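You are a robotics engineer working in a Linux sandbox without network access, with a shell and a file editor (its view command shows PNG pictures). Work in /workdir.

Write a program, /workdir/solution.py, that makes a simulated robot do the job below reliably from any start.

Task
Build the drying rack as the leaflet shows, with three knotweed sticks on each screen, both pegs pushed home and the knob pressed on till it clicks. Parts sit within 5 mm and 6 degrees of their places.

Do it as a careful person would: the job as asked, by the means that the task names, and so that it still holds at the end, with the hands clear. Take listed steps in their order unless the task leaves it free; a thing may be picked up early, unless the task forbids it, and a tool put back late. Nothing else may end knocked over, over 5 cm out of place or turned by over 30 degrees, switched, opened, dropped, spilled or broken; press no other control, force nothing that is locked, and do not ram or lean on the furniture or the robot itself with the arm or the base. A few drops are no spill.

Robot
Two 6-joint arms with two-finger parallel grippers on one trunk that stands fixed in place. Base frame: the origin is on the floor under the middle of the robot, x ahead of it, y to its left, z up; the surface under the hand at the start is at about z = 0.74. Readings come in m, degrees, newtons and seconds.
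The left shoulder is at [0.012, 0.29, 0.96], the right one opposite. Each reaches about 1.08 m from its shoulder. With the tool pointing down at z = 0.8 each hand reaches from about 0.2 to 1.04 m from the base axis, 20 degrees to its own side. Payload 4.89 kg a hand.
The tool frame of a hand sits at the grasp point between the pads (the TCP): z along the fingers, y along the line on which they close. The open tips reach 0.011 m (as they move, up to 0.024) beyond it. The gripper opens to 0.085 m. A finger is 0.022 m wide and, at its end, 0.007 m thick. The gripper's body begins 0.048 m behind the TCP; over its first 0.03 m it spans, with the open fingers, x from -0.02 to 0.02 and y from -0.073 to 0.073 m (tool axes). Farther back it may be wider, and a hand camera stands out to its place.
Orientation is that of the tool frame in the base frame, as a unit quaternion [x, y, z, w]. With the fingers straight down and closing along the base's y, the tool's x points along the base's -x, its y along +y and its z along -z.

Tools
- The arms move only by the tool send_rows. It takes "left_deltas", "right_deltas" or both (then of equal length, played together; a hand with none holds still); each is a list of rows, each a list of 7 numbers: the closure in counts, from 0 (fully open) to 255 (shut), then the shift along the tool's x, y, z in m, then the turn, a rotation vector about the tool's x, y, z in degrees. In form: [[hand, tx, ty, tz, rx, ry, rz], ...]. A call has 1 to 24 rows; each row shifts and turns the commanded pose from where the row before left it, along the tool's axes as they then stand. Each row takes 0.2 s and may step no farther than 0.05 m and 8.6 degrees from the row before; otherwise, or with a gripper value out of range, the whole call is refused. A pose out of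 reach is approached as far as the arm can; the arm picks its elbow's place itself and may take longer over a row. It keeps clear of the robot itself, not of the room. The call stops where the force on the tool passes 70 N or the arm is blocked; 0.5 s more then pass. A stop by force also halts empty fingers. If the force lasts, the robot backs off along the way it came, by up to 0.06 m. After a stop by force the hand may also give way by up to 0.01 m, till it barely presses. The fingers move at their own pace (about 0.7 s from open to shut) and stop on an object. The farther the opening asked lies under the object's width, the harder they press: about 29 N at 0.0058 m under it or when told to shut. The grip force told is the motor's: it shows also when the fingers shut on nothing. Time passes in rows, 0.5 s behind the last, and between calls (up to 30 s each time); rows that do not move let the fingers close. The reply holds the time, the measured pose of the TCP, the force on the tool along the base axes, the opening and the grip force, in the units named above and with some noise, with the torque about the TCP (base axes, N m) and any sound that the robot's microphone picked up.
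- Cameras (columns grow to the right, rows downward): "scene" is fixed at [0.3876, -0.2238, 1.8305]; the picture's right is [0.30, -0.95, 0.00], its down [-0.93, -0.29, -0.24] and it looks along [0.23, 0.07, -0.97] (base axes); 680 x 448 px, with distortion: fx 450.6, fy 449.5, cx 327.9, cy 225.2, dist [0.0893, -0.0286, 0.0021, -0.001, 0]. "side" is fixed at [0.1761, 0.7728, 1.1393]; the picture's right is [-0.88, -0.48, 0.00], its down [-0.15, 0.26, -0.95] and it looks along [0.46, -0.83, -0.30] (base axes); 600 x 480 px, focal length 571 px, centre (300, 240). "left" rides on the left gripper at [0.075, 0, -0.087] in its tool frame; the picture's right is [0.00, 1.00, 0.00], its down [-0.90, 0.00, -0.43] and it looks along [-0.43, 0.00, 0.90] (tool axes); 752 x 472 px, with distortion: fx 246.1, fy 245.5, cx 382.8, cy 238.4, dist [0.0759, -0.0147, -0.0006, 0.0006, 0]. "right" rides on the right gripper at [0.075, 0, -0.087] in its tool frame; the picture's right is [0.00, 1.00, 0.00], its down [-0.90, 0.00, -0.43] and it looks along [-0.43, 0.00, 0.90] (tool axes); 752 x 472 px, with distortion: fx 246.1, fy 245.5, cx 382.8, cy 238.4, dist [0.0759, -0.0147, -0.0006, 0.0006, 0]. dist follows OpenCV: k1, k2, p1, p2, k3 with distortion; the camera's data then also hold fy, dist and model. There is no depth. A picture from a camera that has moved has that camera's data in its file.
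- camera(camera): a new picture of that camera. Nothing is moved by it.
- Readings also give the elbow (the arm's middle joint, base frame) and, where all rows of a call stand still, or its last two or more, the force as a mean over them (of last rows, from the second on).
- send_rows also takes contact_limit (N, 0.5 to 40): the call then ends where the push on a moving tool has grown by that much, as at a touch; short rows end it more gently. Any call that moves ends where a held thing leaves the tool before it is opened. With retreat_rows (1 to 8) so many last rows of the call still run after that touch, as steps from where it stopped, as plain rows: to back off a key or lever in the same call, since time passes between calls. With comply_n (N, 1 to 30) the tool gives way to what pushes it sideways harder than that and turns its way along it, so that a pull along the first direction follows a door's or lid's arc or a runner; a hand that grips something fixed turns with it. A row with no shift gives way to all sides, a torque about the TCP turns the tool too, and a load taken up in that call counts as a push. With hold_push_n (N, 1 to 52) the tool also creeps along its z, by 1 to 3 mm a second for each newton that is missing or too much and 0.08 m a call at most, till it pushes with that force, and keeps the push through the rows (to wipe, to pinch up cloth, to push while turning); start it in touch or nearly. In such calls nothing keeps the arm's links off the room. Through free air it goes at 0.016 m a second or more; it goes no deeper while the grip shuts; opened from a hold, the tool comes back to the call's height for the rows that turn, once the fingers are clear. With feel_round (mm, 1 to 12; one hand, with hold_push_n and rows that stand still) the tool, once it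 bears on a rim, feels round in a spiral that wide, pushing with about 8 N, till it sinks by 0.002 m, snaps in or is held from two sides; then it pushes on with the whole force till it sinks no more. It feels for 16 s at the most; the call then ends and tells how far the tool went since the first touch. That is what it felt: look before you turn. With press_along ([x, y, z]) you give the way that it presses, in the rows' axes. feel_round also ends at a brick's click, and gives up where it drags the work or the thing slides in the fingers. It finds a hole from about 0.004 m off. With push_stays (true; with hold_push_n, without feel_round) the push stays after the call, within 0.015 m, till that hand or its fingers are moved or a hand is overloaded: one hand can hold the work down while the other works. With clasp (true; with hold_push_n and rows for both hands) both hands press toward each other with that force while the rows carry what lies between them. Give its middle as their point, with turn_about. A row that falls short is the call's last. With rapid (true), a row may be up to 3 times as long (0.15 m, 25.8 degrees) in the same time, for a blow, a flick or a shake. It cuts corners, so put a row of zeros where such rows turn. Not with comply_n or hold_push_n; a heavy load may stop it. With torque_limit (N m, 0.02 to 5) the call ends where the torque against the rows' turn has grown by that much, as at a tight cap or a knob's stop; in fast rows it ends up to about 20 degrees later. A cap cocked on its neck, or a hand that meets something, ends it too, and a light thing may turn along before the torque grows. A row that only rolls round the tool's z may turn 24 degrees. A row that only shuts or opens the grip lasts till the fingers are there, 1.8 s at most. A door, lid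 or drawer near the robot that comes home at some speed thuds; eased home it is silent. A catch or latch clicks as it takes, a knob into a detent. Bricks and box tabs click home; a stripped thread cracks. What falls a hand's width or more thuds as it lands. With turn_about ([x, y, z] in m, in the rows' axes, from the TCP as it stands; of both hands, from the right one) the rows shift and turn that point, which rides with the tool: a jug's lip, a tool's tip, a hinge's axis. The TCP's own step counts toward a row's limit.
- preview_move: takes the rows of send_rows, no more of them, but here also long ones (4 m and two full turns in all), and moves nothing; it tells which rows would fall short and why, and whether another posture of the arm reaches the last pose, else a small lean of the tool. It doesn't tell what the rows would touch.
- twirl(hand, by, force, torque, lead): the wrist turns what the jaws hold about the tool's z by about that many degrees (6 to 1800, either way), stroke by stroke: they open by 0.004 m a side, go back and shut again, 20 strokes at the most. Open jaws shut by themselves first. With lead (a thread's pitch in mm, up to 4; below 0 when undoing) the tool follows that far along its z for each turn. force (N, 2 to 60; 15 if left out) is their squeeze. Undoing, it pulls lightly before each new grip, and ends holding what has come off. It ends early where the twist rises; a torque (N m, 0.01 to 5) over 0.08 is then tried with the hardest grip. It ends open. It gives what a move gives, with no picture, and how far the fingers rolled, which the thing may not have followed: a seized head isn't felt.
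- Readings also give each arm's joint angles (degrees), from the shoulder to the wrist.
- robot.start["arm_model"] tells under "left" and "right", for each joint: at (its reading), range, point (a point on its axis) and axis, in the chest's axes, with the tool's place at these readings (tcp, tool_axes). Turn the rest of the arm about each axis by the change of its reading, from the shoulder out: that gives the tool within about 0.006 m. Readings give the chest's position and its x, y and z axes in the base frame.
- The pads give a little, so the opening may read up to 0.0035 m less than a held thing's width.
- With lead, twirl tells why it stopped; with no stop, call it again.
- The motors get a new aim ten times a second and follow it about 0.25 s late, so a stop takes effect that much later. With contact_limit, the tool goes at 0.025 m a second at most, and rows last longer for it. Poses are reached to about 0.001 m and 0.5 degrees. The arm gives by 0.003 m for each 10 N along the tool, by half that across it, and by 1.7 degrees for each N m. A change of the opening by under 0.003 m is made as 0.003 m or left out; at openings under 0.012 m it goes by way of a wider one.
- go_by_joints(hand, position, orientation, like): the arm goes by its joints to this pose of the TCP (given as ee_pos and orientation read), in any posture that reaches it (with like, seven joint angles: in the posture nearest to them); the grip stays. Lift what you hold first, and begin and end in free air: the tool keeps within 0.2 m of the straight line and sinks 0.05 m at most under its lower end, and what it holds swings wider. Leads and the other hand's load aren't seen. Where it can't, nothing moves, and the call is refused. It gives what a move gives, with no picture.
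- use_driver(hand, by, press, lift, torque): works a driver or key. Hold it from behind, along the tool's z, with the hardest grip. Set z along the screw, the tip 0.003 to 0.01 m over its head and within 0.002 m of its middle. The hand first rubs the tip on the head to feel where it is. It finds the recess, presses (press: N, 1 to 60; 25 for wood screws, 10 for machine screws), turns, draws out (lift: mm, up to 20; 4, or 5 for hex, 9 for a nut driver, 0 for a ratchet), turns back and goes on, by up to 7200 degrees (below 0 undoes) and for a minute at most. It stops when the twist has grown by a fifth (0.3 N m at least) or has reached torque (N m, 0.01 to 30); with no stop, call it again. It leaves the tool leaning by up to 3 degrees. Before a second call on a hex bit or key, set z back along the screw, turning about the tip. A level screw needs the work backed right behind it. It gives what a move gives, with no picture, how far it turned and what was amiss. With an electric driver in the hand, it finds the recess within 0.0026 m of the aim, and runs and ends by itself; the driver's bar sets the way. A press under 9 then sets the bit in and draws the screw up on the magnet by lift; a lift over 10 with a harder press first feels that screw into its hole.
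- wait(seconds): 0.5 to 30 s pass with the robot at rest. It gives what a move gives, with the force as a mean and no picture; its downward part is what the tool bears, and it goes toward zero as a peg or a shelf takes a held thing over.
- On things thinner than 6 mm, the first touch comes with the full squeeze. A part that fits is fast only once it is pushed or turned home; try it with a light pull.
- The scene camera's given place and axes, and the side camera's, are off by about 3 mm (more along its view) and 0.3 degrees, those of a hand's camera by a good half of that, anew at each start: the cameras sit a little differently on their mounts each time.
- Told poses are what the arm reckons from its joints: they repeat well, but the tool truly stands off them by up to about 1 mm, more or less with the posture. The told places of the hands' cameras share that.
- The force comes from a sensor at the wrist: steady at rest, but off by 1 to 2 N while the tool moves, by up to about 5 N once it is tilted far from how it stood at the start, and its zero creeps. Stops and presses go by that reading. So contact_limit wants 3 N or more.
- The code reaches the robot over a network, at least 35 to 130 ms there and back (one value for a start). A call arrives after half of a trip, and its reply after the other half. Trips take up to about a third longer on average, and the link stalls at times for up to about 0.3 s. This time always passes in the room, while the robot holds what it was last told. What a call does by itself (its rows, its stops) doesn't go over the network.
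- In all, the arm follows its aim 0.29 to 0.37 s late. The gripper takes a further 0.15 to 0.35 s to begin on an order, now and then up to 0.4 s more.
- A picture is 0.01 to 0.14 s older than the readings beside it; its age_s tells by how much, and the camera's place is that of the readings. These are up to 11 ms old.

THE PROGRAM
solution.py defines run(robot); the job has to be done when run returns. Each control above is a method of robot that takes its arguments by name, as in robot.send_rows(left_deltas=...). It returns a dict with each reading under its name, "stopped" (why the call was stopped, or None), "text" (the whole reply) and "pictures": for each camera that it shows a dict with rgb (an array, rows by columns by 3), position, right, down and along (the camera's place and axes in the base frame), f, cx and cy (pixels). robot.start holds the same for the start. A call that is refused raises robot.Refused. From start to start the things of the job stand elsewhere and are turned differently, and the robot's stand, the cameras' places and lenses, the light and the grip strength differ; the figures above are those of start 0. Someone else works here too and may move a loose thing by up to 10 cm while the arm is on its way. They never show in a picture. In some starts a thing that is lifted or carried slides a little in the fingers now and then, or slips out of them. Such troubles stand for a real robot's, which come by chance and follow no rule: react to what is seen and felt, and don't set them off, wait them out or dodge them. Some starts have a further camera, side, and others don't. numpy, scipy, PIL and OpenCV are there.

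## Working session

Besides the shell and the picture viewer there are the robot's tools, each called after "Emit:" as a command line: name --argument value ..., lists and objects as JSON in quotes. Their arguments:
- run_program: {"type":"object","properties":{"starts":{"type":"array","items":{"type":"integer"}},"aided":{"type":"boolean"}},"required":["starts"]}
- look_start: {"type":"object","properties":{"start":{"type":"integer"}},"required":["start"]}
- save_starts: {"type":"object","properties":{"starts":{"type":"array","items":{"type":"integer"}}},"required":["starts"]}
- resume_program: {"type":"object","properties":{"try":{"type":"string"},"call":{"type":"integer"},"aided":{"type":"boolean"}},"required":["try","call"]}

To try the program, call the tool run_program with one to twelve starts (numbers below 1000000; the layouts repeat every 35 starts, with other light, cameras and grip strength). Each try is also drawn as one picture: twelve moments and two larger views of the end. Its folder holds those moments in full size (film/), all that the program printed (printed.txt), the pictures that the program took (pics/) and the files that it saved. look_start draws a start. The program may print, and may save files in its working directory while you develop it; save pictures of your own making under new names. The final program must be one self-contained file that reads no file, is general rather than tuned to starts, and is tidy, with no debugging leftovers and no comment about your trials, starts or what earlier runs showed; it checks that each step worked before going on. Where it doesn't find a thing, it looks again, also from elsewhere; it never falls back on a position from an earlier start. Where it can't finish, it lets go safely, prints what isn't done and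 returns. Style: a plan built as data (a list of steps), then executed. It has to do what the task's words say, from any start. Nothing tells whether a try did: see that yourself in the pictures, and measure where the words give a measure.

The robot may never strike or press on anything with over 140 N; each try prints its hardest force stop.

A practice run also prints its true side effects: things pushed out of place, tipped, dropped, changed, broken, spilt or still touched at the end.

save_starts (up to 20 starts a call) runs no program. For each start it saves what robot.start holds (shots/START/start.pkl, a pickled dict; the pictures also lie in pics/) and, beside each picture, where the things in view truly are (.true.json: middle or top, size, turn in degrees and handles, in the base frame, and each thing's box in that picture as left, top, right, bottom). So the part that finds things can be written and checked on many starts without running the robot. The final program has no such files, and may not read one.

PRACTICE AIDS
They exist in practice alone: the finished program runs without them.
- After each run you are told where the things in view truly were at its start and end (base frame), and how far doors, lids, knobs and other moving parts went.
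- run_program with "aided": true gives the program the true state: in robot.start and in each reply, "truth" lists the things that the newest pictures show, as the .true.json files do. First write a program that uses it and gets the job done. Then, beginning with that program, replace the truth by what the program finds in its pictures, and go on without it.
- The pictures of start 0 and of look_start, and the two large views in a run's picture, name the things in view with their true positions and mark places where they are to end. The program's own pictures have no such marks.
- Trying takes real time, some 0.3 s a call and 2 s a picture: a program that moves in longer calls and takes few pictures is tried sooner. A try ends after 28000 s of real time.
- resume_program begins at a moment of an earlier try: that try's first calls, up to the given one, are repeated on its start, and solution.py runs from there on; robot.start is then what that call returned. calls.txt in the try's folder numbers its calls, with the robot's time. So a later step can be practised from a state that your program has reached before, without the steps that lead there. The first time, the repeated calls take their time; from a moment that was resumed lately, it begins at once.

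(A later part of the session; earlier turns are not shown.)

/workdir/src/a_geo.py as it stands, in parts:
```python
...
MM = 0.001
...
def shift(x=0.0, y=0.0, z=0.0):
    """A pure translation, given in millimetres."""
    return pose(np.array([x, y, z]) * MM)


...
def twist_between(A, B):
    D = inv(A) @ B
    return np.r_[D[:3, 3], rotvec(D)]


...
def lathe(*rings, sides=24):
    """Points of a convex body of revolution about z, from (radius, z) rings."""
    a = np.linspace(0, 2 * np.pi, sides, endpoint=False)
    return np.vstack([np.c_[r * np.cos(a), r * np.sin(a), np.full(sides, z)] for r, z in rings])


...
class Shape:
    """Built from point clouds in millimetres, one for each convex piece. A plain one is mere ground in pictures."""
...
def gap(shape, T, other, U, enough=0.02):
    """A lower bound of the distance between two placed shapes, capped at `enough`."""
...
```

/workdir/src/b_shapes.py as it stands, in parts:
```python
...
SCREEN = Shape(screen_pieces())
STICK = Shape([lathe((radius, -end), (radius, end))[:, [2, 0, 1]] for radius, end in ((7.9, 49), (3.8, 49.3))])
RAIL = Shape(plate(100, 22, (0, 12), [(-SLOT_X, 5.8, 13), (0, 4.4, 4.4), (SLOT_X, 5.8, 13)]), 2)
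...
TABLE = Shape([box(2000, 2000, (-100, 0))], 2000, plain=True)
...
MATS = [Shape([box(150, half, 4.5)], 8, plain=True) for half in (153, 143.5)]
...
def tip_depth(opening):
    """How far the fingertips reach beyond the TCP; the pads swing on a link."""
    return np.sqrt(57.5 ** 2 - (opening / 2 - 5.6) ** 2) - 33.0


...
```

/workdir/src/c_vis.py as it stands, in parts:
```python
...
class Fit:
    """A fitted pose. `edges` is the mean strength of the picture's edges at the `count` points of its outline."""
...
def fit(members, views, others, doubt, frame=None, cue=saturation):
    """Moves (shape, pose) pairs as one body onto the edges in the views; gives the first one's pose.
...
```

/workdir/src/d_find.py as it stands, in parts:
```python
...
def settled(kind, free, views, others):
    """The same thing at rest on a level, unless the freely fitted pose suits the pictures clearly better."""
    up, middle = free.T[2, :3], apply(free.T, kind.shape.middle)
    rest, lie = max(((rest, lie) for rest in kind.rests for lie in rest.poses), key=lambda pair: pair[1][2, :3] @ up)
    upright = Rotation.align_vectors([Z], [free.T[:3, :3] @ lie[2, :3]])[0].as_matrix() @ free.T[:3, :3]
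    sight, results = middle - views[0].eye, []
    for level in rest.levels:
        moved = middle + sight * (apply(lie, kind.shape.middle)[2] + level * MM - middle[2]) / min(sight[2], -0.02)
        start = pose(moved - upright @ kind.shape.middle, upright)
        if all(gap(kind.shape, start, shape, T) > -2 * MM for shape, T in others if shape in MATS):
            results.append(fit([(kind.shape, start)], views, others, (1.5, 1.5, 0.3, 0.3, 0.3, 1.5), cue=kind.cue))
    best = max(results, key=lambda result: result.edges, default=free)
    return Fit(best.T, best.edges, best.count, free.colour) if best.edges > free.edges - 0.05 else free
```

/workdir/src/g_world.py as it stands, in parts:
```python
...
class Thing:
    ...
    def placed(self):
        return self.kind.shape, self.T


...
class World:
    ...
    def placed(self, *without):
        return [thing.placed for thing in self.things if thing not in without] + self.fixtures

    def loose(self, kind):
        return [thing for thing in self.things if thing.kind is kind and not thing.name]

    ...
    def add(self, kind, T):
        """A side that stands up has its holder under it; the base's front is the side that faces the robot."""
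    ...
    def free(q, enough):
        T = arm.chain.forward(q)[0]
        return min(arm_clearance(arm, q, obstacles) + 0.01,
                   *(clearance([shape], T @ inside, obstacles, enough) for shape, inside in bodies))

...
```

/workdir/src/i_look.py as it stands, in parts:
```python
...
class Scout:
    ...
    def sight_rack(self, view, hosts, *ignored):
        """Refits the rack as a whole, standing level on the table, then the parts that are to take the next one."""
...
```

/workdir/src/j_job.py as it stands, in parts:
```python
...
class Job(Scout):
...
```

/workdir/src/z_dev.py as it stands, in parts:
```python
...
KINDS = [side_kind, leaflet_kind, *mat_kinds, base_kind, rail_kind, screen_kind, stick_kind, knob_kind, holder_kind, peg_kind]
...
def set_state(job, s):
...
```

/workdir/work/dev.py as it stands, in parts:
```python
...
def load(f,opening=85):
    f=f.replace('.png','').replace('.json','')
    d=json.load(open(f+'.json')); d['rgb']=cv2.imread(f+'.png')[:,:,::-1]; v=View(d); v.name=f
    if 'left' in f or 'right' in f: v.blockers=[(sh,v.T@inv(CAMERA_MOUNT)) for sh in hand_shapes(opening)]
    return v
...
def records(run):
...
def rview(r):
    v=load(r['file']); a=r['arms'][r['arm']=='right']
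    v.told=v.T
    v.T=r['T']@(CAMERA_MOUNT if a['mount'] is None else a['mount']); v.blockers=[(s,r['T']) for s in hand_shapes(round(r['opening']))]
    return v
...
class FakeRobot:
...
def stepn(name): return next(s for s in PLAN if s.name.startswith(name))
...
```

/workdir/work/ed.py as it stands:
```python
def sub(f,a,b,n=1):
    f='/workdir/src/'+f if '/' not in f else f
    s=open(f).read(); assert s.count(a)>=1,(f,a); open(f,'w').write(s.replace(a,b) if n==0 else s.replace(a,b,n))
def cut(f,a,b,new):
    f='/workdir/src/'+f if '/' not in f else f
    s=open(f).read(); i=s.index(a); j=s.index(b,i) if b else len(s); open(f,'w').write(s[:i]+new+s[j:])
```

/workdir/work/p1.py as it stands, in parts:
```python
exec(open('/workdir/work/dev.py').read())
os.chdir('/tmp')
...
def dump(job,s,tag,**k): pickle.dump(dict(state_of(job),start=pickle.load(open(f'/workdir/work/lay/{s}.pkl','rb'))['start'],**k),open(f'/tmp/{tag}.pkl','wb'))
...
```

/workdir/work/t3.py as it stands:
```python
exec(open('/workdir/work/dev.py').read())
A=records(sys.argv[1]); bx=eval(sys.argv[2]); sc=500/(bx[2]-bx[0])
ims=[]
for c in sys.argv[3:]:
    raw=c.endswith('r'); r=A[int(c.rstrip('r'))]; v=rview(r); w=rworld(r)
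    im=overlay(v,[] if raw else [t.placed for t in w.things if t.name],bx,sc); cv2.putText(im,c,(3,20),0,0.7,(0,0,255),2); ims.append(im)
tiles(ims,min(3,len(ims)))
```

View /workdir/work/m.png

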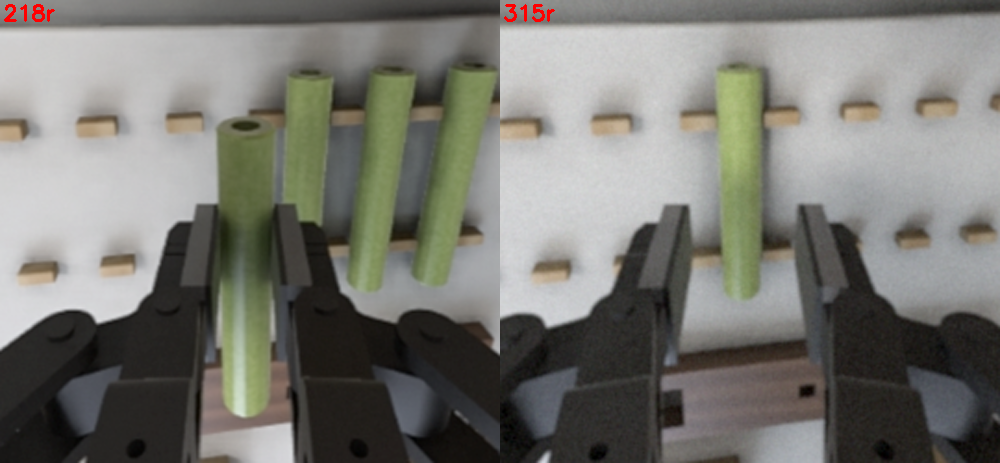

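```bash
cd /workdir; cat work/dev.py; cat > work/s1.py <<'E'
exec(open('/workdir/work/dev.py').read())
import glob
data=[]
for run in ['026_start106','026_start109','026_start121','026_start122','026_start118','026_start154']:
    A=records(run); prev=None
    for c in sorted(A):
        r=A[c]; k=0 if r['arm']=='left' else 1; a=r['arms'][k]
        if a['load'] is not None and KINDS[r['things'][a['load']][0]] is stick_kind and prev is None:
            v=rview(r); data.append((run,c,v,r['T']@a['in_hand'],r['T'],r['opening']))
        prev=a['load']
print(len(data))
def model(R,L,ri=3.8): return Shape([lathe((radius, -end), (radius, end))[:, [2, 0, 1]] for radius, end in ((R, L), (ri, L+.3))])
for R,L in [(7.9,49),(7.7,49),(7.5,49),(7.3,49),(7.9,48),(7.7,48),(7.5,48),(7.7,47)]:
    S=model(R,L); out=[]
    for run,c,v,T,tool,op in data:
        pads=tool@shift(z=tip_depth(op)-8)
        a=fit([(S,T)],[v],[],(0.5,.3,.3,.3,.3,.3),pads); b=fit([(S,T)],[v],[],(4,.3,4,.3,4,.3),pads)
        tw=twist_between(T,b.T)/np.repeat([MM,np.radians(1)],3)
        out.append([a.edges,b.edges,tw[0],tw[2],tw[4]])
    out=np.array(out); print(R,L,out.mean(0).round(3),out.std(0).round(2))
E
python work/s1.py
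```

```text
import sys,json,glob,time,pickle,os
for _f in sorted(glob.glob('/workdir/src/*.py')): exec(compile(open(_f).read(),_f,'exec'))
np.set_printoptions(precision=3,suppress=True,linewidth=170)
def load(f,opening=85):
    f=f.replace('.png','').replace('.json','')
    d=json.load(open(f+'.json')); d['rgb']=cv2.imread(f+'.png')[:,:,::-1]; v=View(d); v.name=f
    if 'left' in f or 'right' in f: v.blockers=[(sh,v.T@inv(CAMERA_MOUNT)) for sh in hand_shapes(opening)]
    return v
def truth(s):
    T={}
    for c in ['scene','left','right','side']:
        try: d=json.load(open(f'/workdir/shots/{s}/pics/000_{c}.true.json'))
        except: continue
        for t in d['things']: T[(t['name'],tuple(t['centre']))]=t
    return list(T.values())
def img(v): return np.clip(255*(v.rgb/255)**0.8,0,255).astype(np.uint8)[:,:,::-1].copy()
def draw(shape,T,views,others=(),tile=400,pad=15,text=""):
    ims=[]
    for v in views:
        o=Outline(shape,T,v,others,3,saturation)
        if not len(o.local): continue
        lo=o.pixels.min(0)-pad; hi=o.pixels.max(0)+pad; s=tile/(hi-lo).max()
        A=np.array([[s,0,-lo[0]*s],[0,s,-lo[1]*s]])
        im=cv2.warpAffine(img(v),A,(tile,tile),flags=cv2.INTER_CUBIC)
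        for p,b in zip((o.pixels-lo)*s,o.bare): cv2.circle(im,(int(p[0]*8),int(p[1]*8)),7,(255,0,0) if b else (0,255,255),-1,cv2.LINE_AA,3)
        cv2.putText(im,text,(3,14),0,0.45,(0,0,255),1)
        ims.append(im)
    return ims
def tiles(ims,cols,out='/workdir/work/m.png'):
    ims=ims+[0*ims[0]]*(-len(ims)%cols)
    cv2.imwrite(out,np.vstack([np.hstack(ims[i:i+cols]) for i in range(0,len(ims),cols)]))
def survey(s): return [load(f) for f in sorted(glob.glob(f'/workdir/runs/007_start{s}/pics/*.png')) if 'scene' not in f and 'side' not in f and '000_' not in f]
def calib(V):
    for h in ('left','right'):
        W=[v for v in V if h in v.name]
        if W:
            m=calibrated_mount(W)
            for v in W: v.T=v.T@inv(CAMERA_MOUNT)@m
    return V
def records(run):
    out=[]
    with open(f'/workdir/runs/{run}/views.pkl','rb') as f:
        while True:
            try: out.append(pickle.load(f))
            except EOFError: break
    pics=sorted(p for p in glob.glob(f'/workdir/runs/{run}/pics/*.png') if '000_' not in p and ('left' in p or 'right' in p))
    pics=pics[len(pics)-len(out):]
    for r,p in zip(out,pics):
        r['file']=p
    return {r['call']:r for r in out}
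def rview(r):
    v=load(r['file']); a=r['arms'][r['arm']=='right']
    v.told=v.T
    v.T=r['T']@(CAMERA_MOUNT if a['mount'] is None else a['mount']); v.blockers=[(s,r['T']) for s in hand_shapes(round(r['opening']))]
    return v
def rworld(r):
    w=World(); w.things=[Thing(KINDS[k],T,n,p) for k,T,n,p in r['things']]; w.fixtures+=[(SIDE_HOLDER,T) for T in r['fixtures']]
    return w
def show(T): return f"{(T[:3,3]*1000).round(1).tolist()} r{np.degrees(rotvec(T)).round(2).tolist()}"
def overlay(v,placed,box=None,scale=3,others=()):
    im=img(v)
    if box is None: box=(0,0,*v.size)
    x0,y0,x1,y1=box
    im=cv2.resize(im[y0:y1,x0:x1],None,fx=scale,fy=scale,interpolation=cv2.INTER_CUBIC)
    for k,(s,T) in enumerate(placed):
        o=Outline(s,T,v,[*others,*placed[:k],*placed[k+1:]],3,saturation)
        for p,b in zip((o.pixels+0.5-(x0,y0))*scale-0.5,o.bare): cv2.circle(im,(int(p[0]*8),int(p[1]*8)),7,(255,0,0) if b else (0,255,255),-1,cv2.LINE_AA,3)
    return im
class FakeRobot:
    Refused=KeyError
    def __init__(s,start): s.start=start
def job_at(path):
    st=pickle.load(open(path,'rb')); job=Job(FakeRobot(st['start'])); set_state(job,st); DEV['job']=job; return job
def stepn(name): return next(s for s in PLAN if s.name.startswith(name))
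def layout_views(s):
    if s<12: return calib(survey(s))
    run=glob.glob(f'/workdir/runs/0[12][90]_start{s}')[0].split('/')[-1]
    arms=pickle.load(open(f'/workdir/work/lay/{s}.pkl','rb'))['arms']; V=[]
    for r in records(run).values():
        r['arms']=arms; V.append(rview(r))
    return V
55
7.9 49 [ 0.545  0.59  -1.343 -2.532  0.951] [0.06 0.06 0.63 1.04 1.53]
7.7 49 [ 0.569  0.589 -0.54  -0.955  0.248] [0.07 0.07 0.65 1.14 1.64]
7.5 49 [ 0.572  0.584  0.237  0.532 -0.448] [0.07 0.07 0.69 1.04 1.8 ]
7.3 49 [ 0.558  0.57   1.032  2.046 -1.215] [0.07 0.06 0.71 1.11 1.66]
7.9 48 [ 0.549  0.589 -0.288 -1.796  1.769] [0.06 0.06 0.55 0.96 1.51]
7.7 48 [ 0.57   0.591  0.398 -0.47   1.127] [0.07 0.06 0.62 0.92 1.61]
7.5 48 [0.568 0.589 1.173 1.023 0.412] [0.07 0.07 0.67 1.02 1.69]
7.7 47 [0.531 0.594 1.447 0.211 1.905] [0.05 0.06 0.58 0.8  1.42]
```

```bash
cd /workdir; grep -v "  mv\|pic " runs/026_start111/log.txt | awk -F'[][]' '$2>=286 && $2<=335' | cut -c1-170 | grep -v "refit s[ic]"; echo ....;  grep -E "STEP|choice|relay|SETBACK|found|check|pinched" runs/026_start111/log.txt | awk -F'[][]' '$2>=335' | cut -c1-170 | uniq -c
```

```text
[289] refit stick e0.67 c0.93 n122 at [585.8, -276.0, 756.2] h91.9 d[0.2, 0.7, -0.2] r[-0.6, 0.0, 0.2]
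[289] refit stick e0.67 c0.94 n121 at [585.8, -276.0, 756.3] h91.9 d[0.2, 0.7, -0.1] r[-0.8, 0.1, 0.2]
[289] refit stick e0.68 c0.93 n121 at [585.7, -275.9, 756.2] h-88.1 d[0.2, 0.8, -0.1] r[-0.0, -0.9, -179.8]
[289] settled e0.00 c0.00 n0 at [585.8, -276.0, 756.9] h91.9 d[-0.0, -0.0, 0.7] r[0.7, 0.0, 0.0]
[294] refit stick e0.61 c0.90 n90 at [585.4, -275.6, 805.4] h-88.4 d[-0.0, 0.1, -1.7] r[-0.2, -0.0, 0.0]
[294] refit stick e0.63 c0.90 n92 at [585.4, -275.0, 804.4] h-88.4 d[-0.1, 0.6, -2.7] r[0.6, 0.0, 0.0]
[294] refit stick e0.64 c0.91 n92 at [585.4, -274.7, 803.8] h-88.4 d[-0.1, 0.9, -3.3] r[1.0, 0.0, 0.0]
[294] load [-0.6 -0.  -2.7 -0.   0.6  0. ] 0.63
[297] refit stick e0.55 c0.91 n91 at [804.9, -51.1, 942.7] h-91.4 d[-0.1, 0.0, -0.0] r[0.0, 0.0, 0.0]
[297] refit stick e0.55 c0.90 n91 at [804.9, -51.0, 942.5] h-91.4 d[-0.1, 0.1, -0.2] r[0.2, 0.0, 0.0]
[297] refit stick e0.55 c0.91 n92 at [804.9, -50.9, 942.4] h-91.4 d[-0.1, 0.2, -0.3] r[0.2, 0.0, 0.0]
[297] load [-0.  -0.1 -0.  -0.   0.   0. ] 0.55
[297] rack e0.59 c0.00 n202 at [772.0, -50.5, 771.5] h-92.0 d[0.5, 0.1, -0.5] r[-0.0, -0.0, -0.3]
[297] refit top screen e0.50 c0.41 n438 at [772.2, -50.3, 871.4] h-91.8 d[-0.4, 0.3, -0.1] r[-0.0, -0.0, 0.2]
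[299] refit stick e0.49 c0.88 n91 at [806.1, -51.8, 907.2] h-91.9 d[0.1, -0.0, 0.2] r[0.1, -0.0, 0.0]
[299] refit stick e0.49 c0.88 n91 at [806.1, -52.0, 907.6] h-91.9 d[0.1, -0.3, 0.6] r[-0.1, -0.0, 0.0]
[299] refit stick e0.49 c0.88 n91 at [806.1, -52.1, 907.9] h-91.9 d[0.1, -0.4, 0.8] r[-0.3, 0.0, 0.0]
[299] load [0.  0.1 0.2 0.  0.1 0. ] 0.49
[299] rack e0.56 c0.00 n255 at [771.7, -50.3, 771.4] h-91.9 d[-0.3, 0.2, -0.6] r[-0.0, -0.0, 0.1]
[299] refit top screen e0.54 c0.28 n324 at [771.9, -50.0, 871.5] h-91.8 d[-0.3, 0.3, 0.0] r[-0.0, -0.0, 0.2]
[301] seated [-0.2  0.6 -0.2  4.3 -0.4 -0.9]
[304] rack e0.57 c0.00 n254 at [771.7, -50.5, 771.1] h-91.9 d[0.1, -0.2, -0.9] r[-0.1, -0.0, -0.0]
[304] refit top screen e0.50 c0.38 n456 at [772.0, -50.1, 871.4] h-91.7 d[-0.3, 0.4, -0.1] r[-0.1, -0.0, 0.2]
[304] refit stick e0.52 c0.92 n104 at [806.0, -52.5, 883.4] h-91.8 d[0.0, -1.4, 0.0] r[-0.7, 0.1, -0.1]
[304] refit stick e0.54 c0.94 n116 at [806.0, -53.8, 886.2] h-91.8 d[0.0, -2.7, 2.8] r[-2.5, 0.4, -0.1]
[304] check fit the back stick of the top screen True [ 2.7  0.1  2.7 -0.3 -2.5 -0.1]
[307] rack e0.61 c0.00 n223 at [771.7, -51.4, 771.4] h-91.8 d[-0.0, -0.9, -0.6] r[0.0, 0.0, 0.1]
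[307] refit top screen e0.55 c0.40 n477 at [772.0, -50.8, 871.5] h-91.8 d[-0.4, 0.6, -0.0] r[0.0, -0.0, 0.0]
[307] refit stick e0.51 c0.96 n168 at [806.1, -53.2, 883.2] h-91.7 d[0.1, -1.3, -0.3] r[-0.5, 0.3, 0.1]
[307] refit stick e0.50 c0.95 n188 at [805.9, -54.7, 886.2] h-91.8 d[-0.0, -2.8, 2.8] r[-2.7, 1.1, -0.0]
[307] check fit the back stick of the top screen True [ 2.8  0.1  2.8 -1.  -2.7 -0. ]
[307] SETBACK fit the back stick of the top screen the stick is not in its place
[307] STEP fit the back stick of the top screen cpu 88 real 845
[307] choice right wanted 1.4 grasp 0 spin 0 opening 24 seat 2
[311] refit stick e0.52 c0.94 n122 at [806.3, -53.9, 886.8] h-91.5 d[0.3, 0.8, 0.6] r[-0.5, 0.1, 0.3]
[311] refit stick e0.52 c0.94 n122 at [806.3, -53.9, 886.9] h-91.5 d[0.3, 0.8, 0.7] r[-0.6, 0.2, 0.3]
[311] refit stick e0.47 c0.91 n113 at [806.4, -52.8, 888.6] h88.3 d[0.4, 2.0, 2.3] r[-0.2, -0.5, -180.0]
[311] settled e0.00 c0.00 n0 at [806.3, -53.9, 886.8] h-91.5 d[0.0, 0.0, 0.0] r[0.0, 0.0, 0.0]
[315] seated [ 0.1 -0.3 -1.4 -2.8  6.2  0.2]
[318] rack e0.56 c0.00 n272 at [771.7, -50.7, 771.2] h-92.0 d[-0.1, 0.7, -0.8] r[-0.2, -0.0, -0.2]
[318] refit top screen e0.50 c0.39 n447 at [771.9, -50.2, 871.5] h-91.8 d[-0.3, 0.5, -0.0] r[-0.1, 0.0, 0.2]
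[318] refit stick e0.50 c0.94 n120 at [806.5, -50.8, 883.8] h-92.0 d[0.6, 0.4, 0.4] r[-0.8, 0.1, -0.3]
[318] refit stick e0.51 c0.94 n120 at [806.5, -51.5, 885.3] h-92.0 d[0.6, -0.3, 1.8] r[-1.8, -1.2, -0.3]
[318] check fit the back stick of the top screen True [-0.4  0.5  0.4 -0.1 -0.8 -0.3]
[318] STEP fit the rail cpu 89 real 871
[318] choice right wanted 1.4 grasp 0 spin 1 opening 60 seat 0
[322] refit rail e0.75 c0.92 n334 at [682.0, -383.8, 748.2] h1.8 d[-1.1, 0.3, 0.7] r[-0.4, 0.2, 0.0]
[322] refit rail e0.75 c0.92 n337 at [682.0, -383.8, 748.2] h1.8 d[-1.1, 0.3, 0.7] r[-0.5, 0.2, 0.0]
[322] refit rail e0.75 c0.92 n337 at [682.0, -383.8, 748.2] h-178.2 d[-1.1, 0.3, 0.7] r[-0.4, -0.0, -180.0]
[322] settled e0.00 c0.00 n0 at [682.0, -383.8, 748.4] h1.8 d[0.0, -0.0, 0.2] r[0.1, 0.1, -0.0]
[327] refit rail e0.78 c0.92 n267 at [682.0, -383.9, 797.9] h-178.3 d[0.3, -0.1, 0.3] r[-0.1, 0.3, 0.1]
[327] refit rail e0.78 c0.92 n267 at [682.0, -383.9, 797.9] h-178.3 d[0.3, -0.1, 0.3] r[-0.1, 0.3, 0.1]
[327] refit rail e0.78 c0.92 n267 at [682.0, -383.9, 797.9] h-178.3 d[0.3, -0.1, 0.3] r[-0.1, 0.3, 0.1]
[327] load [-0.3  0.1  0.3  0.1 -0.3  0.1] 0.78
[330] refit rail e0.65 c0.87 n267 at [771.5, -49.9, 972.7] h-92.0 d[-0.0, -0.1, 0.0] r[0.1, 0.0, -0.0]
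[330] refit rail e0.65 c0.86 n267 at [771.5, -49.9, 972.7] h-92.0 d[-0.0, -0.1, 0.0] r[0.1, 0.0, -0.0]
[330] refit rail e0.65 c0.86 n267 at [771.5, -49.9, 972.7] h-92.0 d[-0.0, -0.1, 0.0] r[0.1, 0.0, -0.0]
[330] load [ 0.1 -0.   0.  -0.   0.1 -0. ] 0.65
[330] rack e0.48 c0.00 n78 at [771.8, -50.5, 771.9] h-91.6 d[0.2, 0.2, -0.1] r[-0.0, -0.0, 0.3]
[330] refit first side e0.00 c0.31 n0 at [773.7, 15.9, 772.0] h-91.6 d[0.0, 0.0, 0.0] r[0.0, 0.0, -0.0]
[330] refit second side e0.48 c0.82 n77 at [770.0, -117.0, 771.9] h88.4 d[0.0, -0.1, -0.1] r[-0.0, -0.0, -0.0]
[332] refit rail e0.64 c0.87 n267 at [771.7, -50.0, 949.4] h-91.6 d[0.0, 0.1, 0.0] r[-0.1, -0.0, -0.0]
[332] refit rail e0.64 c0.87 n267 at [771.7, -50.0, 949.4] h-91.6 d[0.0, 0.1, 0.0] r[-0.1, -0.0, -0.0]
[332] refit rail e0.64 c0.87 n267 at [771.7, -50.0, 949.4] h-91.6 d[0.0, 0.1, 0.0] r[-0.1, -0.0, -0.0]
[332] load [-0.1  0.   0.   0.  -0.1 -0. ] 0.64
[332] rack e0.63 c0.00 n108 at [771.7, -50.3, 771.5] h-91.8 d[-0.1, 0.2, -0.5] r[-0.0, 0.0, -0.1]
[332] refit first side e0.00 c0.52 n0 at [773.8, 16.1, 772.0] h-91.8 d[0.0, 0.0, 0.0] r[0.0, 0.0, 0.0]
[332] refit second side e0.61 c0.70 n96 at [769.7, -116.7, 771.8] h88.2 d[0.1, -0.0, -0.2] r[-0.0, 0.0, -0.0]
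[334] seated [-0.4  0.3 -0.1  3.9 -0.  -4.2]
....
      1 [337] check fit the rail True [-0.7 -0.1  0.1 -0.  -0.2  0.2]
      1 [337] STEP fit the first peg cpu 91 real 921
      1 [337] choice left wanted 1.4 grasp 0 spin 0 opening 28 seat 0
      1 [359] check fit the first peg True [ 0.3  0.1  1.2  0.5 -1.1  0.1]
      1 [359] STEP push home the first peg cpu 93 real 969
      1 [366] pinched 26.0
      1 [369] check push home the first peg True [-0.3  0.3  0.2  0.9  0.1  0.1]
      1 [369] STEP fit the second peg cpu 94 real 1002
      1 [369] relay peg None
      1 [369] SETBACK fit the second peg no peg can be taken and set in
      1 [369] STEP fit the second peg cpu 100 real 1009
      1 [422] found peg e0.54 c0.77 n436 at [912.1, 183.4, 743.5] h-22.9
      1 [422] choice right wanted 1.4 grasp 0 spin 0 opening 28 seat 0
      1 [422] choice left wanted 1.4 grasp 6 spin 0 opening 28 seat 0
      1 [422] relay peg [ 0.545 -0.065]
      1 [445] choice right wanted 1.4 grasp 0 spin 0 opening 28 seat 0
      1 [469] check fit the second peg True [-0.3 -0.5  1.2 -0.6 -0.7 -0.1]
      1 [469] STEP push home the second peg cpu 115 real 1251
      1 [476] pinched 26.0
      1 [479] check push home the second peg True [-0.4 -0.2  1.1 -1.  -0.4  0. ]
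      1 [479] STEP fit the knob cpu 116 real 1278
      1 [479] choice left wanted 1.4 grasp 3 spin 1 opening 44 seat 4
      1 [487] SETBACK fit the knob the fingers have no room at the knob
      1 [487] STEP fit the knob cpu 117 real 1300
      1 [487] choice left wanted 1.4 grasp 4 spin 0 opening 44 seat 1
      1 [507] check fit the knob True [-0.2  0.5  1.3  0.9  0.  -1.8]
      1 [507] STEP press on the knob cpu 120 real 1347
      1 [518] check press on the knob True [-0.4 -1.5  0.8 -5.7  0.7  0.2]
      1 [521] check press on the knob True [ 0.1 -0.1 -0.6 -0.1 -0.  -0.1]
```

View /workdir/runs/026_start111/film.png

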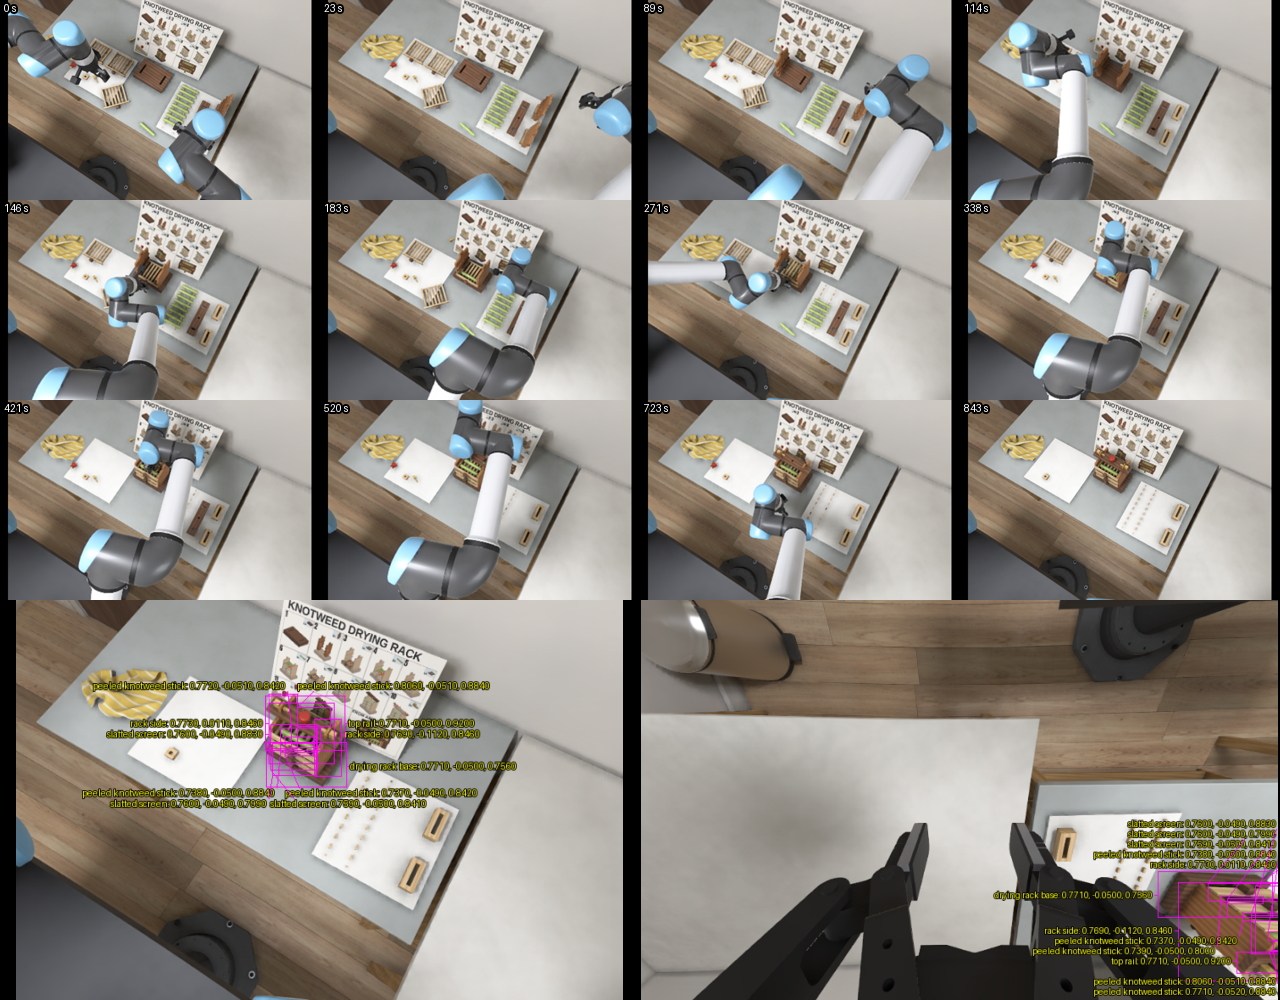

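```bash
cd /workdir; grep -E "found (peg|knob)" runs/026_start*/log.txt | cut -c10-120; grep -E "refit peg|refit knob" runs/026_start111/log.txt | awk -F'[][]' '$2>=369 && $2<423' | cut -c1-170;  python work/t3.py 026_start111 "(230,110,530,370)" 304r 307r 318r 304 307 318
```

```text
start106/log.txt:[26] found knob e0.74 c0.76 n384 at [590.8, 230.9, 765.0] h62.6
start106/log.txt:[26] found knob holder e0.45 c0.73 n383 at [516.2, 161.7, 749.6] h-2.5
start106/log.txt:[26] found peg e0.55 c0.78 n387 at [490.9, 228.2, 753.3] h-91.1
start106/log.txt:[26] found peg e0.52 c0.82 n493 at [547.6, 154.9, 753.1] h35.0
start109/log.txt:[26] found knob e0.63 c0.73 n482 at [539.1, 309.5, 765.1] h-98.2
start109/log.txt:[26] found knob holder e0.37 c0.72 n281 at [570.7, 318.8, 749.1] h2.2
start109/log.txt:[26] found peg e0.53 c0.82 n423 at [599.6, 324.4, 753.0] h-94.0
start109/log.txt:[26] found peg e0.51 c0.79 n421 at [629.9, 397.0, 753.1] h-83.5
start111/log.txt:[26] found knob e0.71 c0.77 n392 at [578.3, 370.7, 764.8] h175.2
start111/log.txt:[26] found knob holder e0.50 c0.76 n337 at [572.2, 270.4, 749.1] h1.3
start111/log.txt:[26] found peg e0.55 c0.74 n479 at [589.8, 218.4, 753.0] h-118.7
start111/log.txt:[26] found peg e0.41 c0.41 n495 at [912.6, 181.5, 746.3] h-19.4
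start111/log.txt:[422] found peg e0.54 c0.77 n436 at [912.1, 183.4, 743.5] h-22.9
start118/log.txt:[26] found knob e0.68 c0.67 n329 at [504.5, 93.9, 756.2] h41.1
start118/log.txt:[26] found peg e0.53 c0.75 n403 at [547.6, 363.6, 753.0] h-163.1
start118/log.txt:[26] found peg e0.57 c0.55 n136 at [489.9, 473.1, 743.9] h45.8
start121/log.txt:[26] found knob e0.65 c0.76 n436 at [758.5, -3.9, 755.6] h-132.7
start121/log.txt:[26] found knob holder e0.50 c0.77 n318 at [615.6, 259.4, 749.0] h0.8
start121/log.txt:[26] found peg e0.59 c0.79 n421 at [652.7, 271.8, 752.8] h-87.8
start121/log.txt:[26] found peg e0.58 c0.79 n405 at [669.0, 339.2, 752.7] h177.3
start122/log.txt:[26] found knob e0.79 c0.87 n325 at [618.8, 178.6, 761.1] h0.1
start122/log.txt:[26] found peg e0.57 c0.84 n495 at [606.0, 268.6, 753.2] h-146.1
start122/log.txt:[26] found peg e0.56 c0.78 n495 at [682.1, 212.2, 753.1] h-64.8
start122/log.txt:[69] found knob holder e0.38 c0.45 n134 at [1070.3, -93.6, 749.0] h48.5
start130/log.txt:[26] found knob e0.77 c0.78 n390 at [595.6, 232.1, 765.0] h142.2
start130/log.txt:[26] found knob holder e0.48 c0.66 n368 at [571.3, 220.7, 749.3] h-1.2
start130/log.txt:[26] found peg e0.66 c0.74 n408 at [630.0, 303.5, 753.0] h100.1
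start130/log.txt:[26] found peg e0.57 c0.71 n467 at [543.2, 285.7, 753.1] h-89.8
start154/log.txt:[26] found knob e0.83 c0.91 n303 at [647.2, 323.6, 760.9] h-0.1
start154/log.txt:[26] found peg e0.69 c0.78 n476 at [657.8, 222.9, 752.9] h9.6
start154/log.txt:[26] found peg e0.64 c0.81 n476 at [663.8, 404.7, 752.5] h-161.7
start154/log.txt:[341] found knob holder e0.37 c0.53 n107 at [966.4, 143.0, 749.0] h10.6
[396] refit knob e0.66 c0.75 n401 at [578.7, 366.6, 763.8] h175.9 d[0.4, -4.1, -1.0] r[0.1, -0.4, 1.7]
[396] refit peg e0.33 c0.45 n528 at [912.4, 181.7, 744.6] h-20.2 d[-0.2, 0.2, -1.7] r[-0.7, 0.8, -0.8]
[422] refit knob e0.74 c0.77 n277 at [578.6, 367.0, 764.0] h174.2 d[0.3, -3.7, -0.8] r[0.3, 0.6, 1.4]
```

View /workdir/work/m.png

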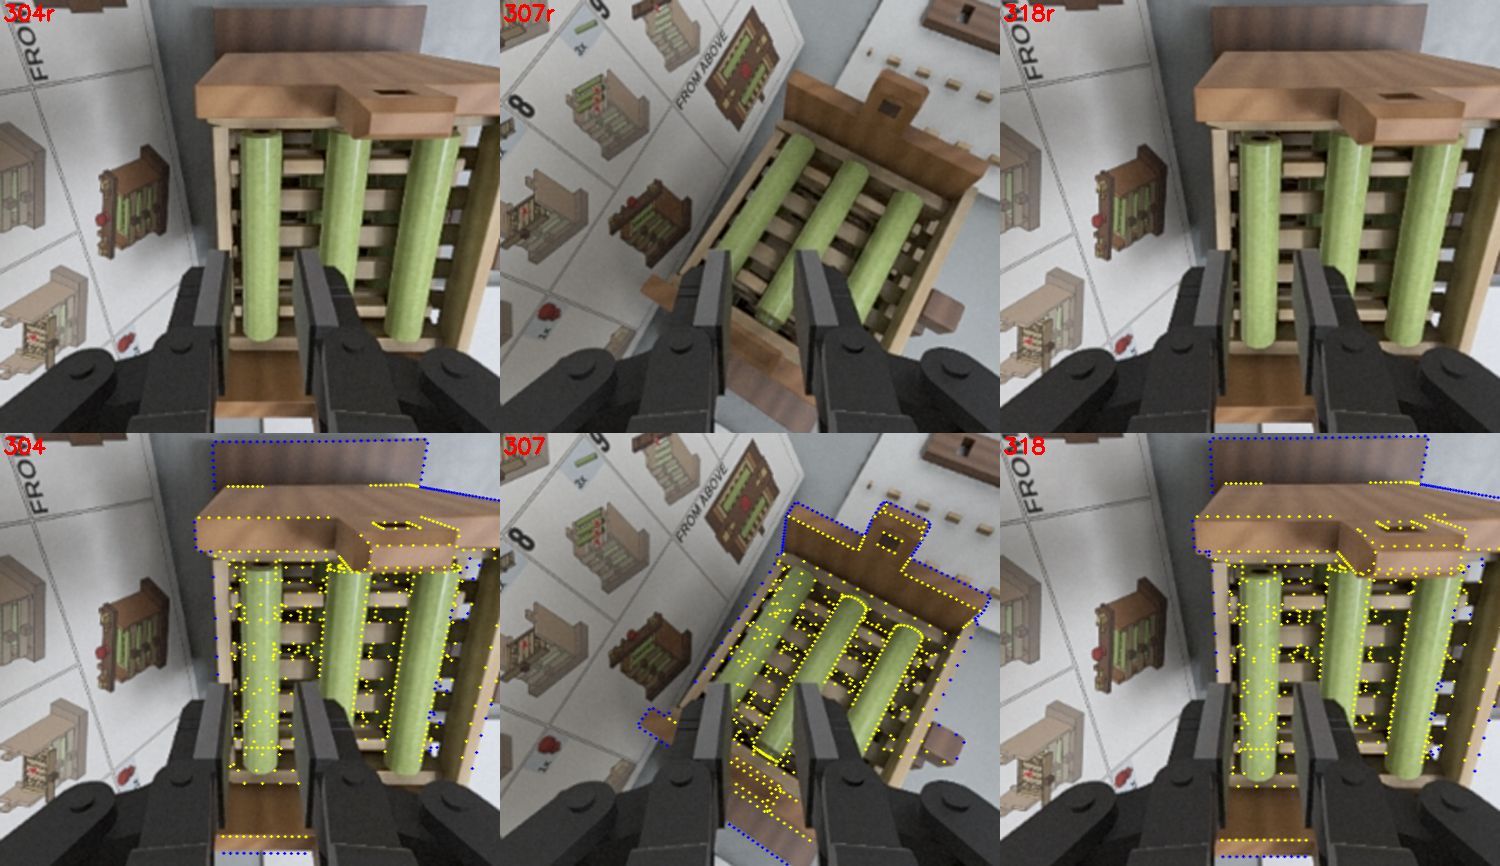

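```bash
cd /workdir; grep -B4 "slipped" runs/024_start125/log.txt | grep -E "mv|SETBACK|TEXT" | cut -c1-200; for p in "121 79" "122 101" "122 334" "154 38" "122 398" "122 432"; do set -- $p; echo "== $p"; awk -F'[][]' -v c=$2 '$2>=c-4 && $2<=c' runs/026_start$1/log.txt | grep -E " mv | load " | cut -c1-130; done
```

```text
[185]   mv r 1  t 330.1 [597.3, 202.1, 800.0] err [-0.2, -0.3, 0.1] 0.26 F [0.9, 1.3, -0.5] w 32.3 M [-0.16, 0.07, -0.08] 
[186]   mv r 1 {'contact_limit': 6} t 331.8 [609.1, 202.3, 777.4] err [-0.8, -0.2, -0.7] 0.26 F [1.2, 1.8, -0.4] w 32.3 M [-0.24, 0.11, -0.11] 
[187]   mv r 1  t 333.9 [609.1, 202.3, 777.4] err [-0.5, -0.1, -0.5] 0.08 F [1.3, 2.0, -0.3] w 16.0 M [-0.25, 0.13, -0.12] 
[188]   mv r 2  t 335.1 [609.2, 202.3, 827.6] err [0.1, 0.0, 0.2] 0.0 F [1.5, 1.6, -0.6] w 8.4 M [-0.2, 0.12, -0.1] STOP stopped in row 2 (right hand): the held thing left the tool; the commanded pose
[188] SETBACK fit the top screen the screen has slipped out of the fingers
[276]   mv r 1  t 488.1 [605.7, -469.0, 772.8] err [0.2, 0.1, -0.1] 0.37 F [-0.2, 0.1, 1.1] w 44.0 M [0.03, 0.07, -0.02] 
[277]   mv r 2  t 489.2 [605.5, -469.4, 823.0] err [-0.2, -0.4, 0.2] 0.0 F [0.1, -0.5, -1.4] w 44.0 M [0.05, 0.01, -0.01] 
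[278]   mv r 18  t 491.7 [646.5, -379.0, 1001.0] err [-28.1, -222.0, 2.9] 54.73 F [0.0, -0.7, 0.0] w 37.7 M [0.1, 0.02, 0.01] STOP stopped in row 10 (right hand): the held thing left the tool; the com
[278]   TEXT heard: thud
[278] SETBACK fit the rail the rail has slipped out of the fingers
[300]   mv r 1  t 531.5 [639.6, -437.3, 801.0] err [-0.5, -0.1, 0.1] 0.42 F [0.4, -0.3, 1.4] w 60.3 M [0.0, 0.06, 0.03] 
[301]   mv r 1 {'contact_limit': 6} t 533.2 [639.3, -432.4, 776.9] err [-0.2, 0.1, 0.5] 0.5 F [-0.1, -0.4, 1.5] w 60.3 M [0.01, -0.02, 0.0] 
[302]   mv r 1  t 535.3 [639.3, -432.5, 776.9] err [-0.2, -0.0, 0.4] 0.3 F [0.1, -0.9, 1.4] w 44.0 M [0.05, -0.02, -0.02] 
[303]   mv r 2  t 536.4 [639.3, -432.7, 826.9] err [0.0, -0.2, 0.0] 0.11 F [-0.1, -0.4, 0.3] w 35.6 M [0.04, 0.01, -0.02] STOP stopped in row 2 (right hand): the held thing left the tool; the commande
[303] SETBACK fit the rail the rail has slipped out of the fingers
== 121 79
[75]   mv l 2  t 120.6 [581.8, 208.6, 827.5] err [0.1, -0.0, -0.3] 0.0 F [-2.2, 0.3, -0.9] w 16.0 M [-0.03, -0.35, 0.18] 
[76] load [-0.  -0.5  0.8  0.3 -0.  -0. ] 0.52
[78]   mv l 5  t 122.8 [733.8, 123.6, 824.8] err [-0.2, -0.0, -0.1] 0.39 F [-2.3, 0.2, -0.9] w 16.0 M [-0.03, -0.37, 0.18] 
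[79] load [ 0.1 -0.6 -4.3 -2.8  0.2 -0. ] 0.6
== 122 101
[97]   mv r 1  t 161.3 [784.4, -538.4, 969.2] err [-0.0, 0.5, -0.1] 0.31 F [-0.2, -0.1, 0.5] w 32.4 M [0.01, -0.05, 0.02] 
[98]   mv r 1 {'contact_limit': 6} t 163.0 [784.5, -539.1, 945.0] err [0.0, -0.1, 0.7] 0.29 F [0.0, -0.8, -0.2] w 32.4 M [0.11, 0.
[99]   mv r 1  t 164.6 [784.5, -539.1, 945.0] err [0.0, -0.1, 0.4] 0.19 F [0.0, -0.7, 0.0] w 10.0 M [0.1, -0.01, 0.02] 
[100]   mv r 2  t 165.7 [784.2, -539.2, 995.0] err [-0.3, -0.1, 0.0] 0.0 F [0.2, -0.5, -1.9] w 10.0 M [0.06, 0.02, -0.02] 
[101] load [ 0.6 -0.5 -2.3  0.1 -0.2  0.2] 0.66
== 122 334
[330]   mv r 1  t 512.7 [853.4, -409.8, 802.4] err [-0.2, 0.1, -0.0] 0.06 F [0.3, -0.4, 0.2] w 30.4 M [0.05, 0.04, 0.01] 
[331]   mv r 1 {'contact_limit': 6} t 514.5 [853.7, -409.8, 777.3] err [0.1, 0.1, -0.1] 0.06 F [0.2, -0.4, 0.2] w 30.4 M [0.05, 0.
[332]   mv r 1  t 515.8 [853.6, -409.8, 777.3] err [-0.0, 0.1, -0.1] 0.04 F [-0.2, -0.4, 0.2] w 15.2 M [0.04, -0.03, 0.02] 
[333]   mv r 2  t 517.0 [853.9, -410.0, 827.6] err [0.3, -0.2, 0.3] 0.0 F [0.1, 0.0, -0.5] w 15.2 M [0.0, 0.01, -0.01] 
[334] load [ 0.3  0.2 -4.7  0.  -8.2 -0.3] 0.62
== 154 38
[34]   mv r 2  t 66.8 [618.9, -407.3, 996.0] err [-0.1, -0.8, -0.2] 0.0 F [-0.3, -0.3, -1.3] w 10.0 M [0.06, -0.04, -0.02] 
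[35] load [ 0.8  1.  -1.4  0.1 -0.3  0.1] 0.58
[37]   mv r 19  t 71.7 [811.3, 37.2, 1000.8] err [1.6, 0.2, 1.2] 0.18 F [-0.7, -0.4, -0.8] w 10.0 M [0.08, -0.09, -0.01] 
[38] load [-0.2  0.7 -3.2  0.6  0.1 -0.1] 0.53
== 122 398
[395]   mv l 13  t 608.5 [735.0, -36.8, 968.9] err [-0.0, 0.1, 0.9] 0.06 F [-0.3, 0.9, -1.0] w 14.0 M [-0.16, 0.0, -0.02] 
[396] load [-0.2 -0.2  0.1 -0.  -0.4 -0.1] 0.53
[397]   mv l 1  t 610.1 [736.4, -51.4, 954.8] err [-0.6, -0.1, -0.5] 0.33 F [0.0, 0.3, -0.5] w 14.0 M [-0.05, 0.01, 0.01] 
[398] load [-1.8  0.   1.4  0.   3.7  0. ] 0.51
== 122 432
[429]   mv r 23  t 668.2 [748.9, -265.3, 963.8] err [0.1, -0.1, -0.8] 0.07 F [-0.2, -0.2, 0.9] w 14.0 M [0.03, -0.03, 0.01] 
[430] load [ 0.3  0.1 -0.7  0.  -0.1  0.1] 0.58
[431]   mv r 1  t 669.5 [748.6, -251.4, 953.2] err [-0.2, -0.5, 0.1] 0.29 F [-1.2, -0.7, 3.7] w 14.0 M [0.08, -0.06, 0.03] 
[432] load [ 1.5  0.   1.4 -0.  -5.3 -0. ] 0.51
```

```bash
cd /workdir; cat > work/e1.py <<'E'
exec(open('/workdir/work/ed.py').read())
sub('b_shapes.py','((7.9, 49), (3.8, 49.3))','((7.6, 49), (3.8, 49.3))')
sub('d_find.py','''    return Fit(best.T, best.edges, best.count, free.colour) if best.edges > free.edges - 0.05 else free''',
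'''    sunk = any(gap(kind.shape, free.T, shape, T) < -2 * MM for shape, T in others if shape is TABLE or shape in MATS)
    return Fit(best.T, best.edges, best.count, free.colour) if sunk or best.edges > free.edges - 0.05 else free''')
E
python work/e1.py; cat > work/c1.py <<'E'
exec(open('/workdir/work/dev.py').read())
import re
note=lambda *a:None
out=[]
for run in sys.argv[1:]:
    A=records(run); seen=set()
    start=pickle.load(open(f'/workdir/runs/{run}/state_0.pkl','rb'))['start']
    for l in open(f'/workdir/runs/{run}/log.txt'):
        m=re.match(r'\[(\d+)\] check fit the (.* stick .* screen) (True|False)',l)
        if not m or m.group(2) in seen: continue
        seen.add(m.group(2))
        r=A[int(m.group(1))]; job=Job(FakeRobot(start)); set_state(job,r); step=stepn(m.group(2)); v=rview(r)
        target=job.world.target(step)
        thing=min(job.world.loose(stick_kind),key=lambda t:np.linalg.norm(t.T[:3,3]-target[:3,3]))
        job.sight_rack(v,step.hosts,thing); target=job.world.target(step); thing.T=target
        out.append(dict(run=run,call=r['call'],name=m.group(2),view=v,target=target,others=job.world.placed(thing)))
for o in out:
    o['view'].rgb=o['view'].rgb.astype(np.float16)
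pickle.dump(out,open('/workdir/work/checks.pkl','wb')); print(len(out))
E
python work/c1.py $(cd runs; ls -d 024_start107 024_start125 024_start133 026_*)
```

```text
98
```

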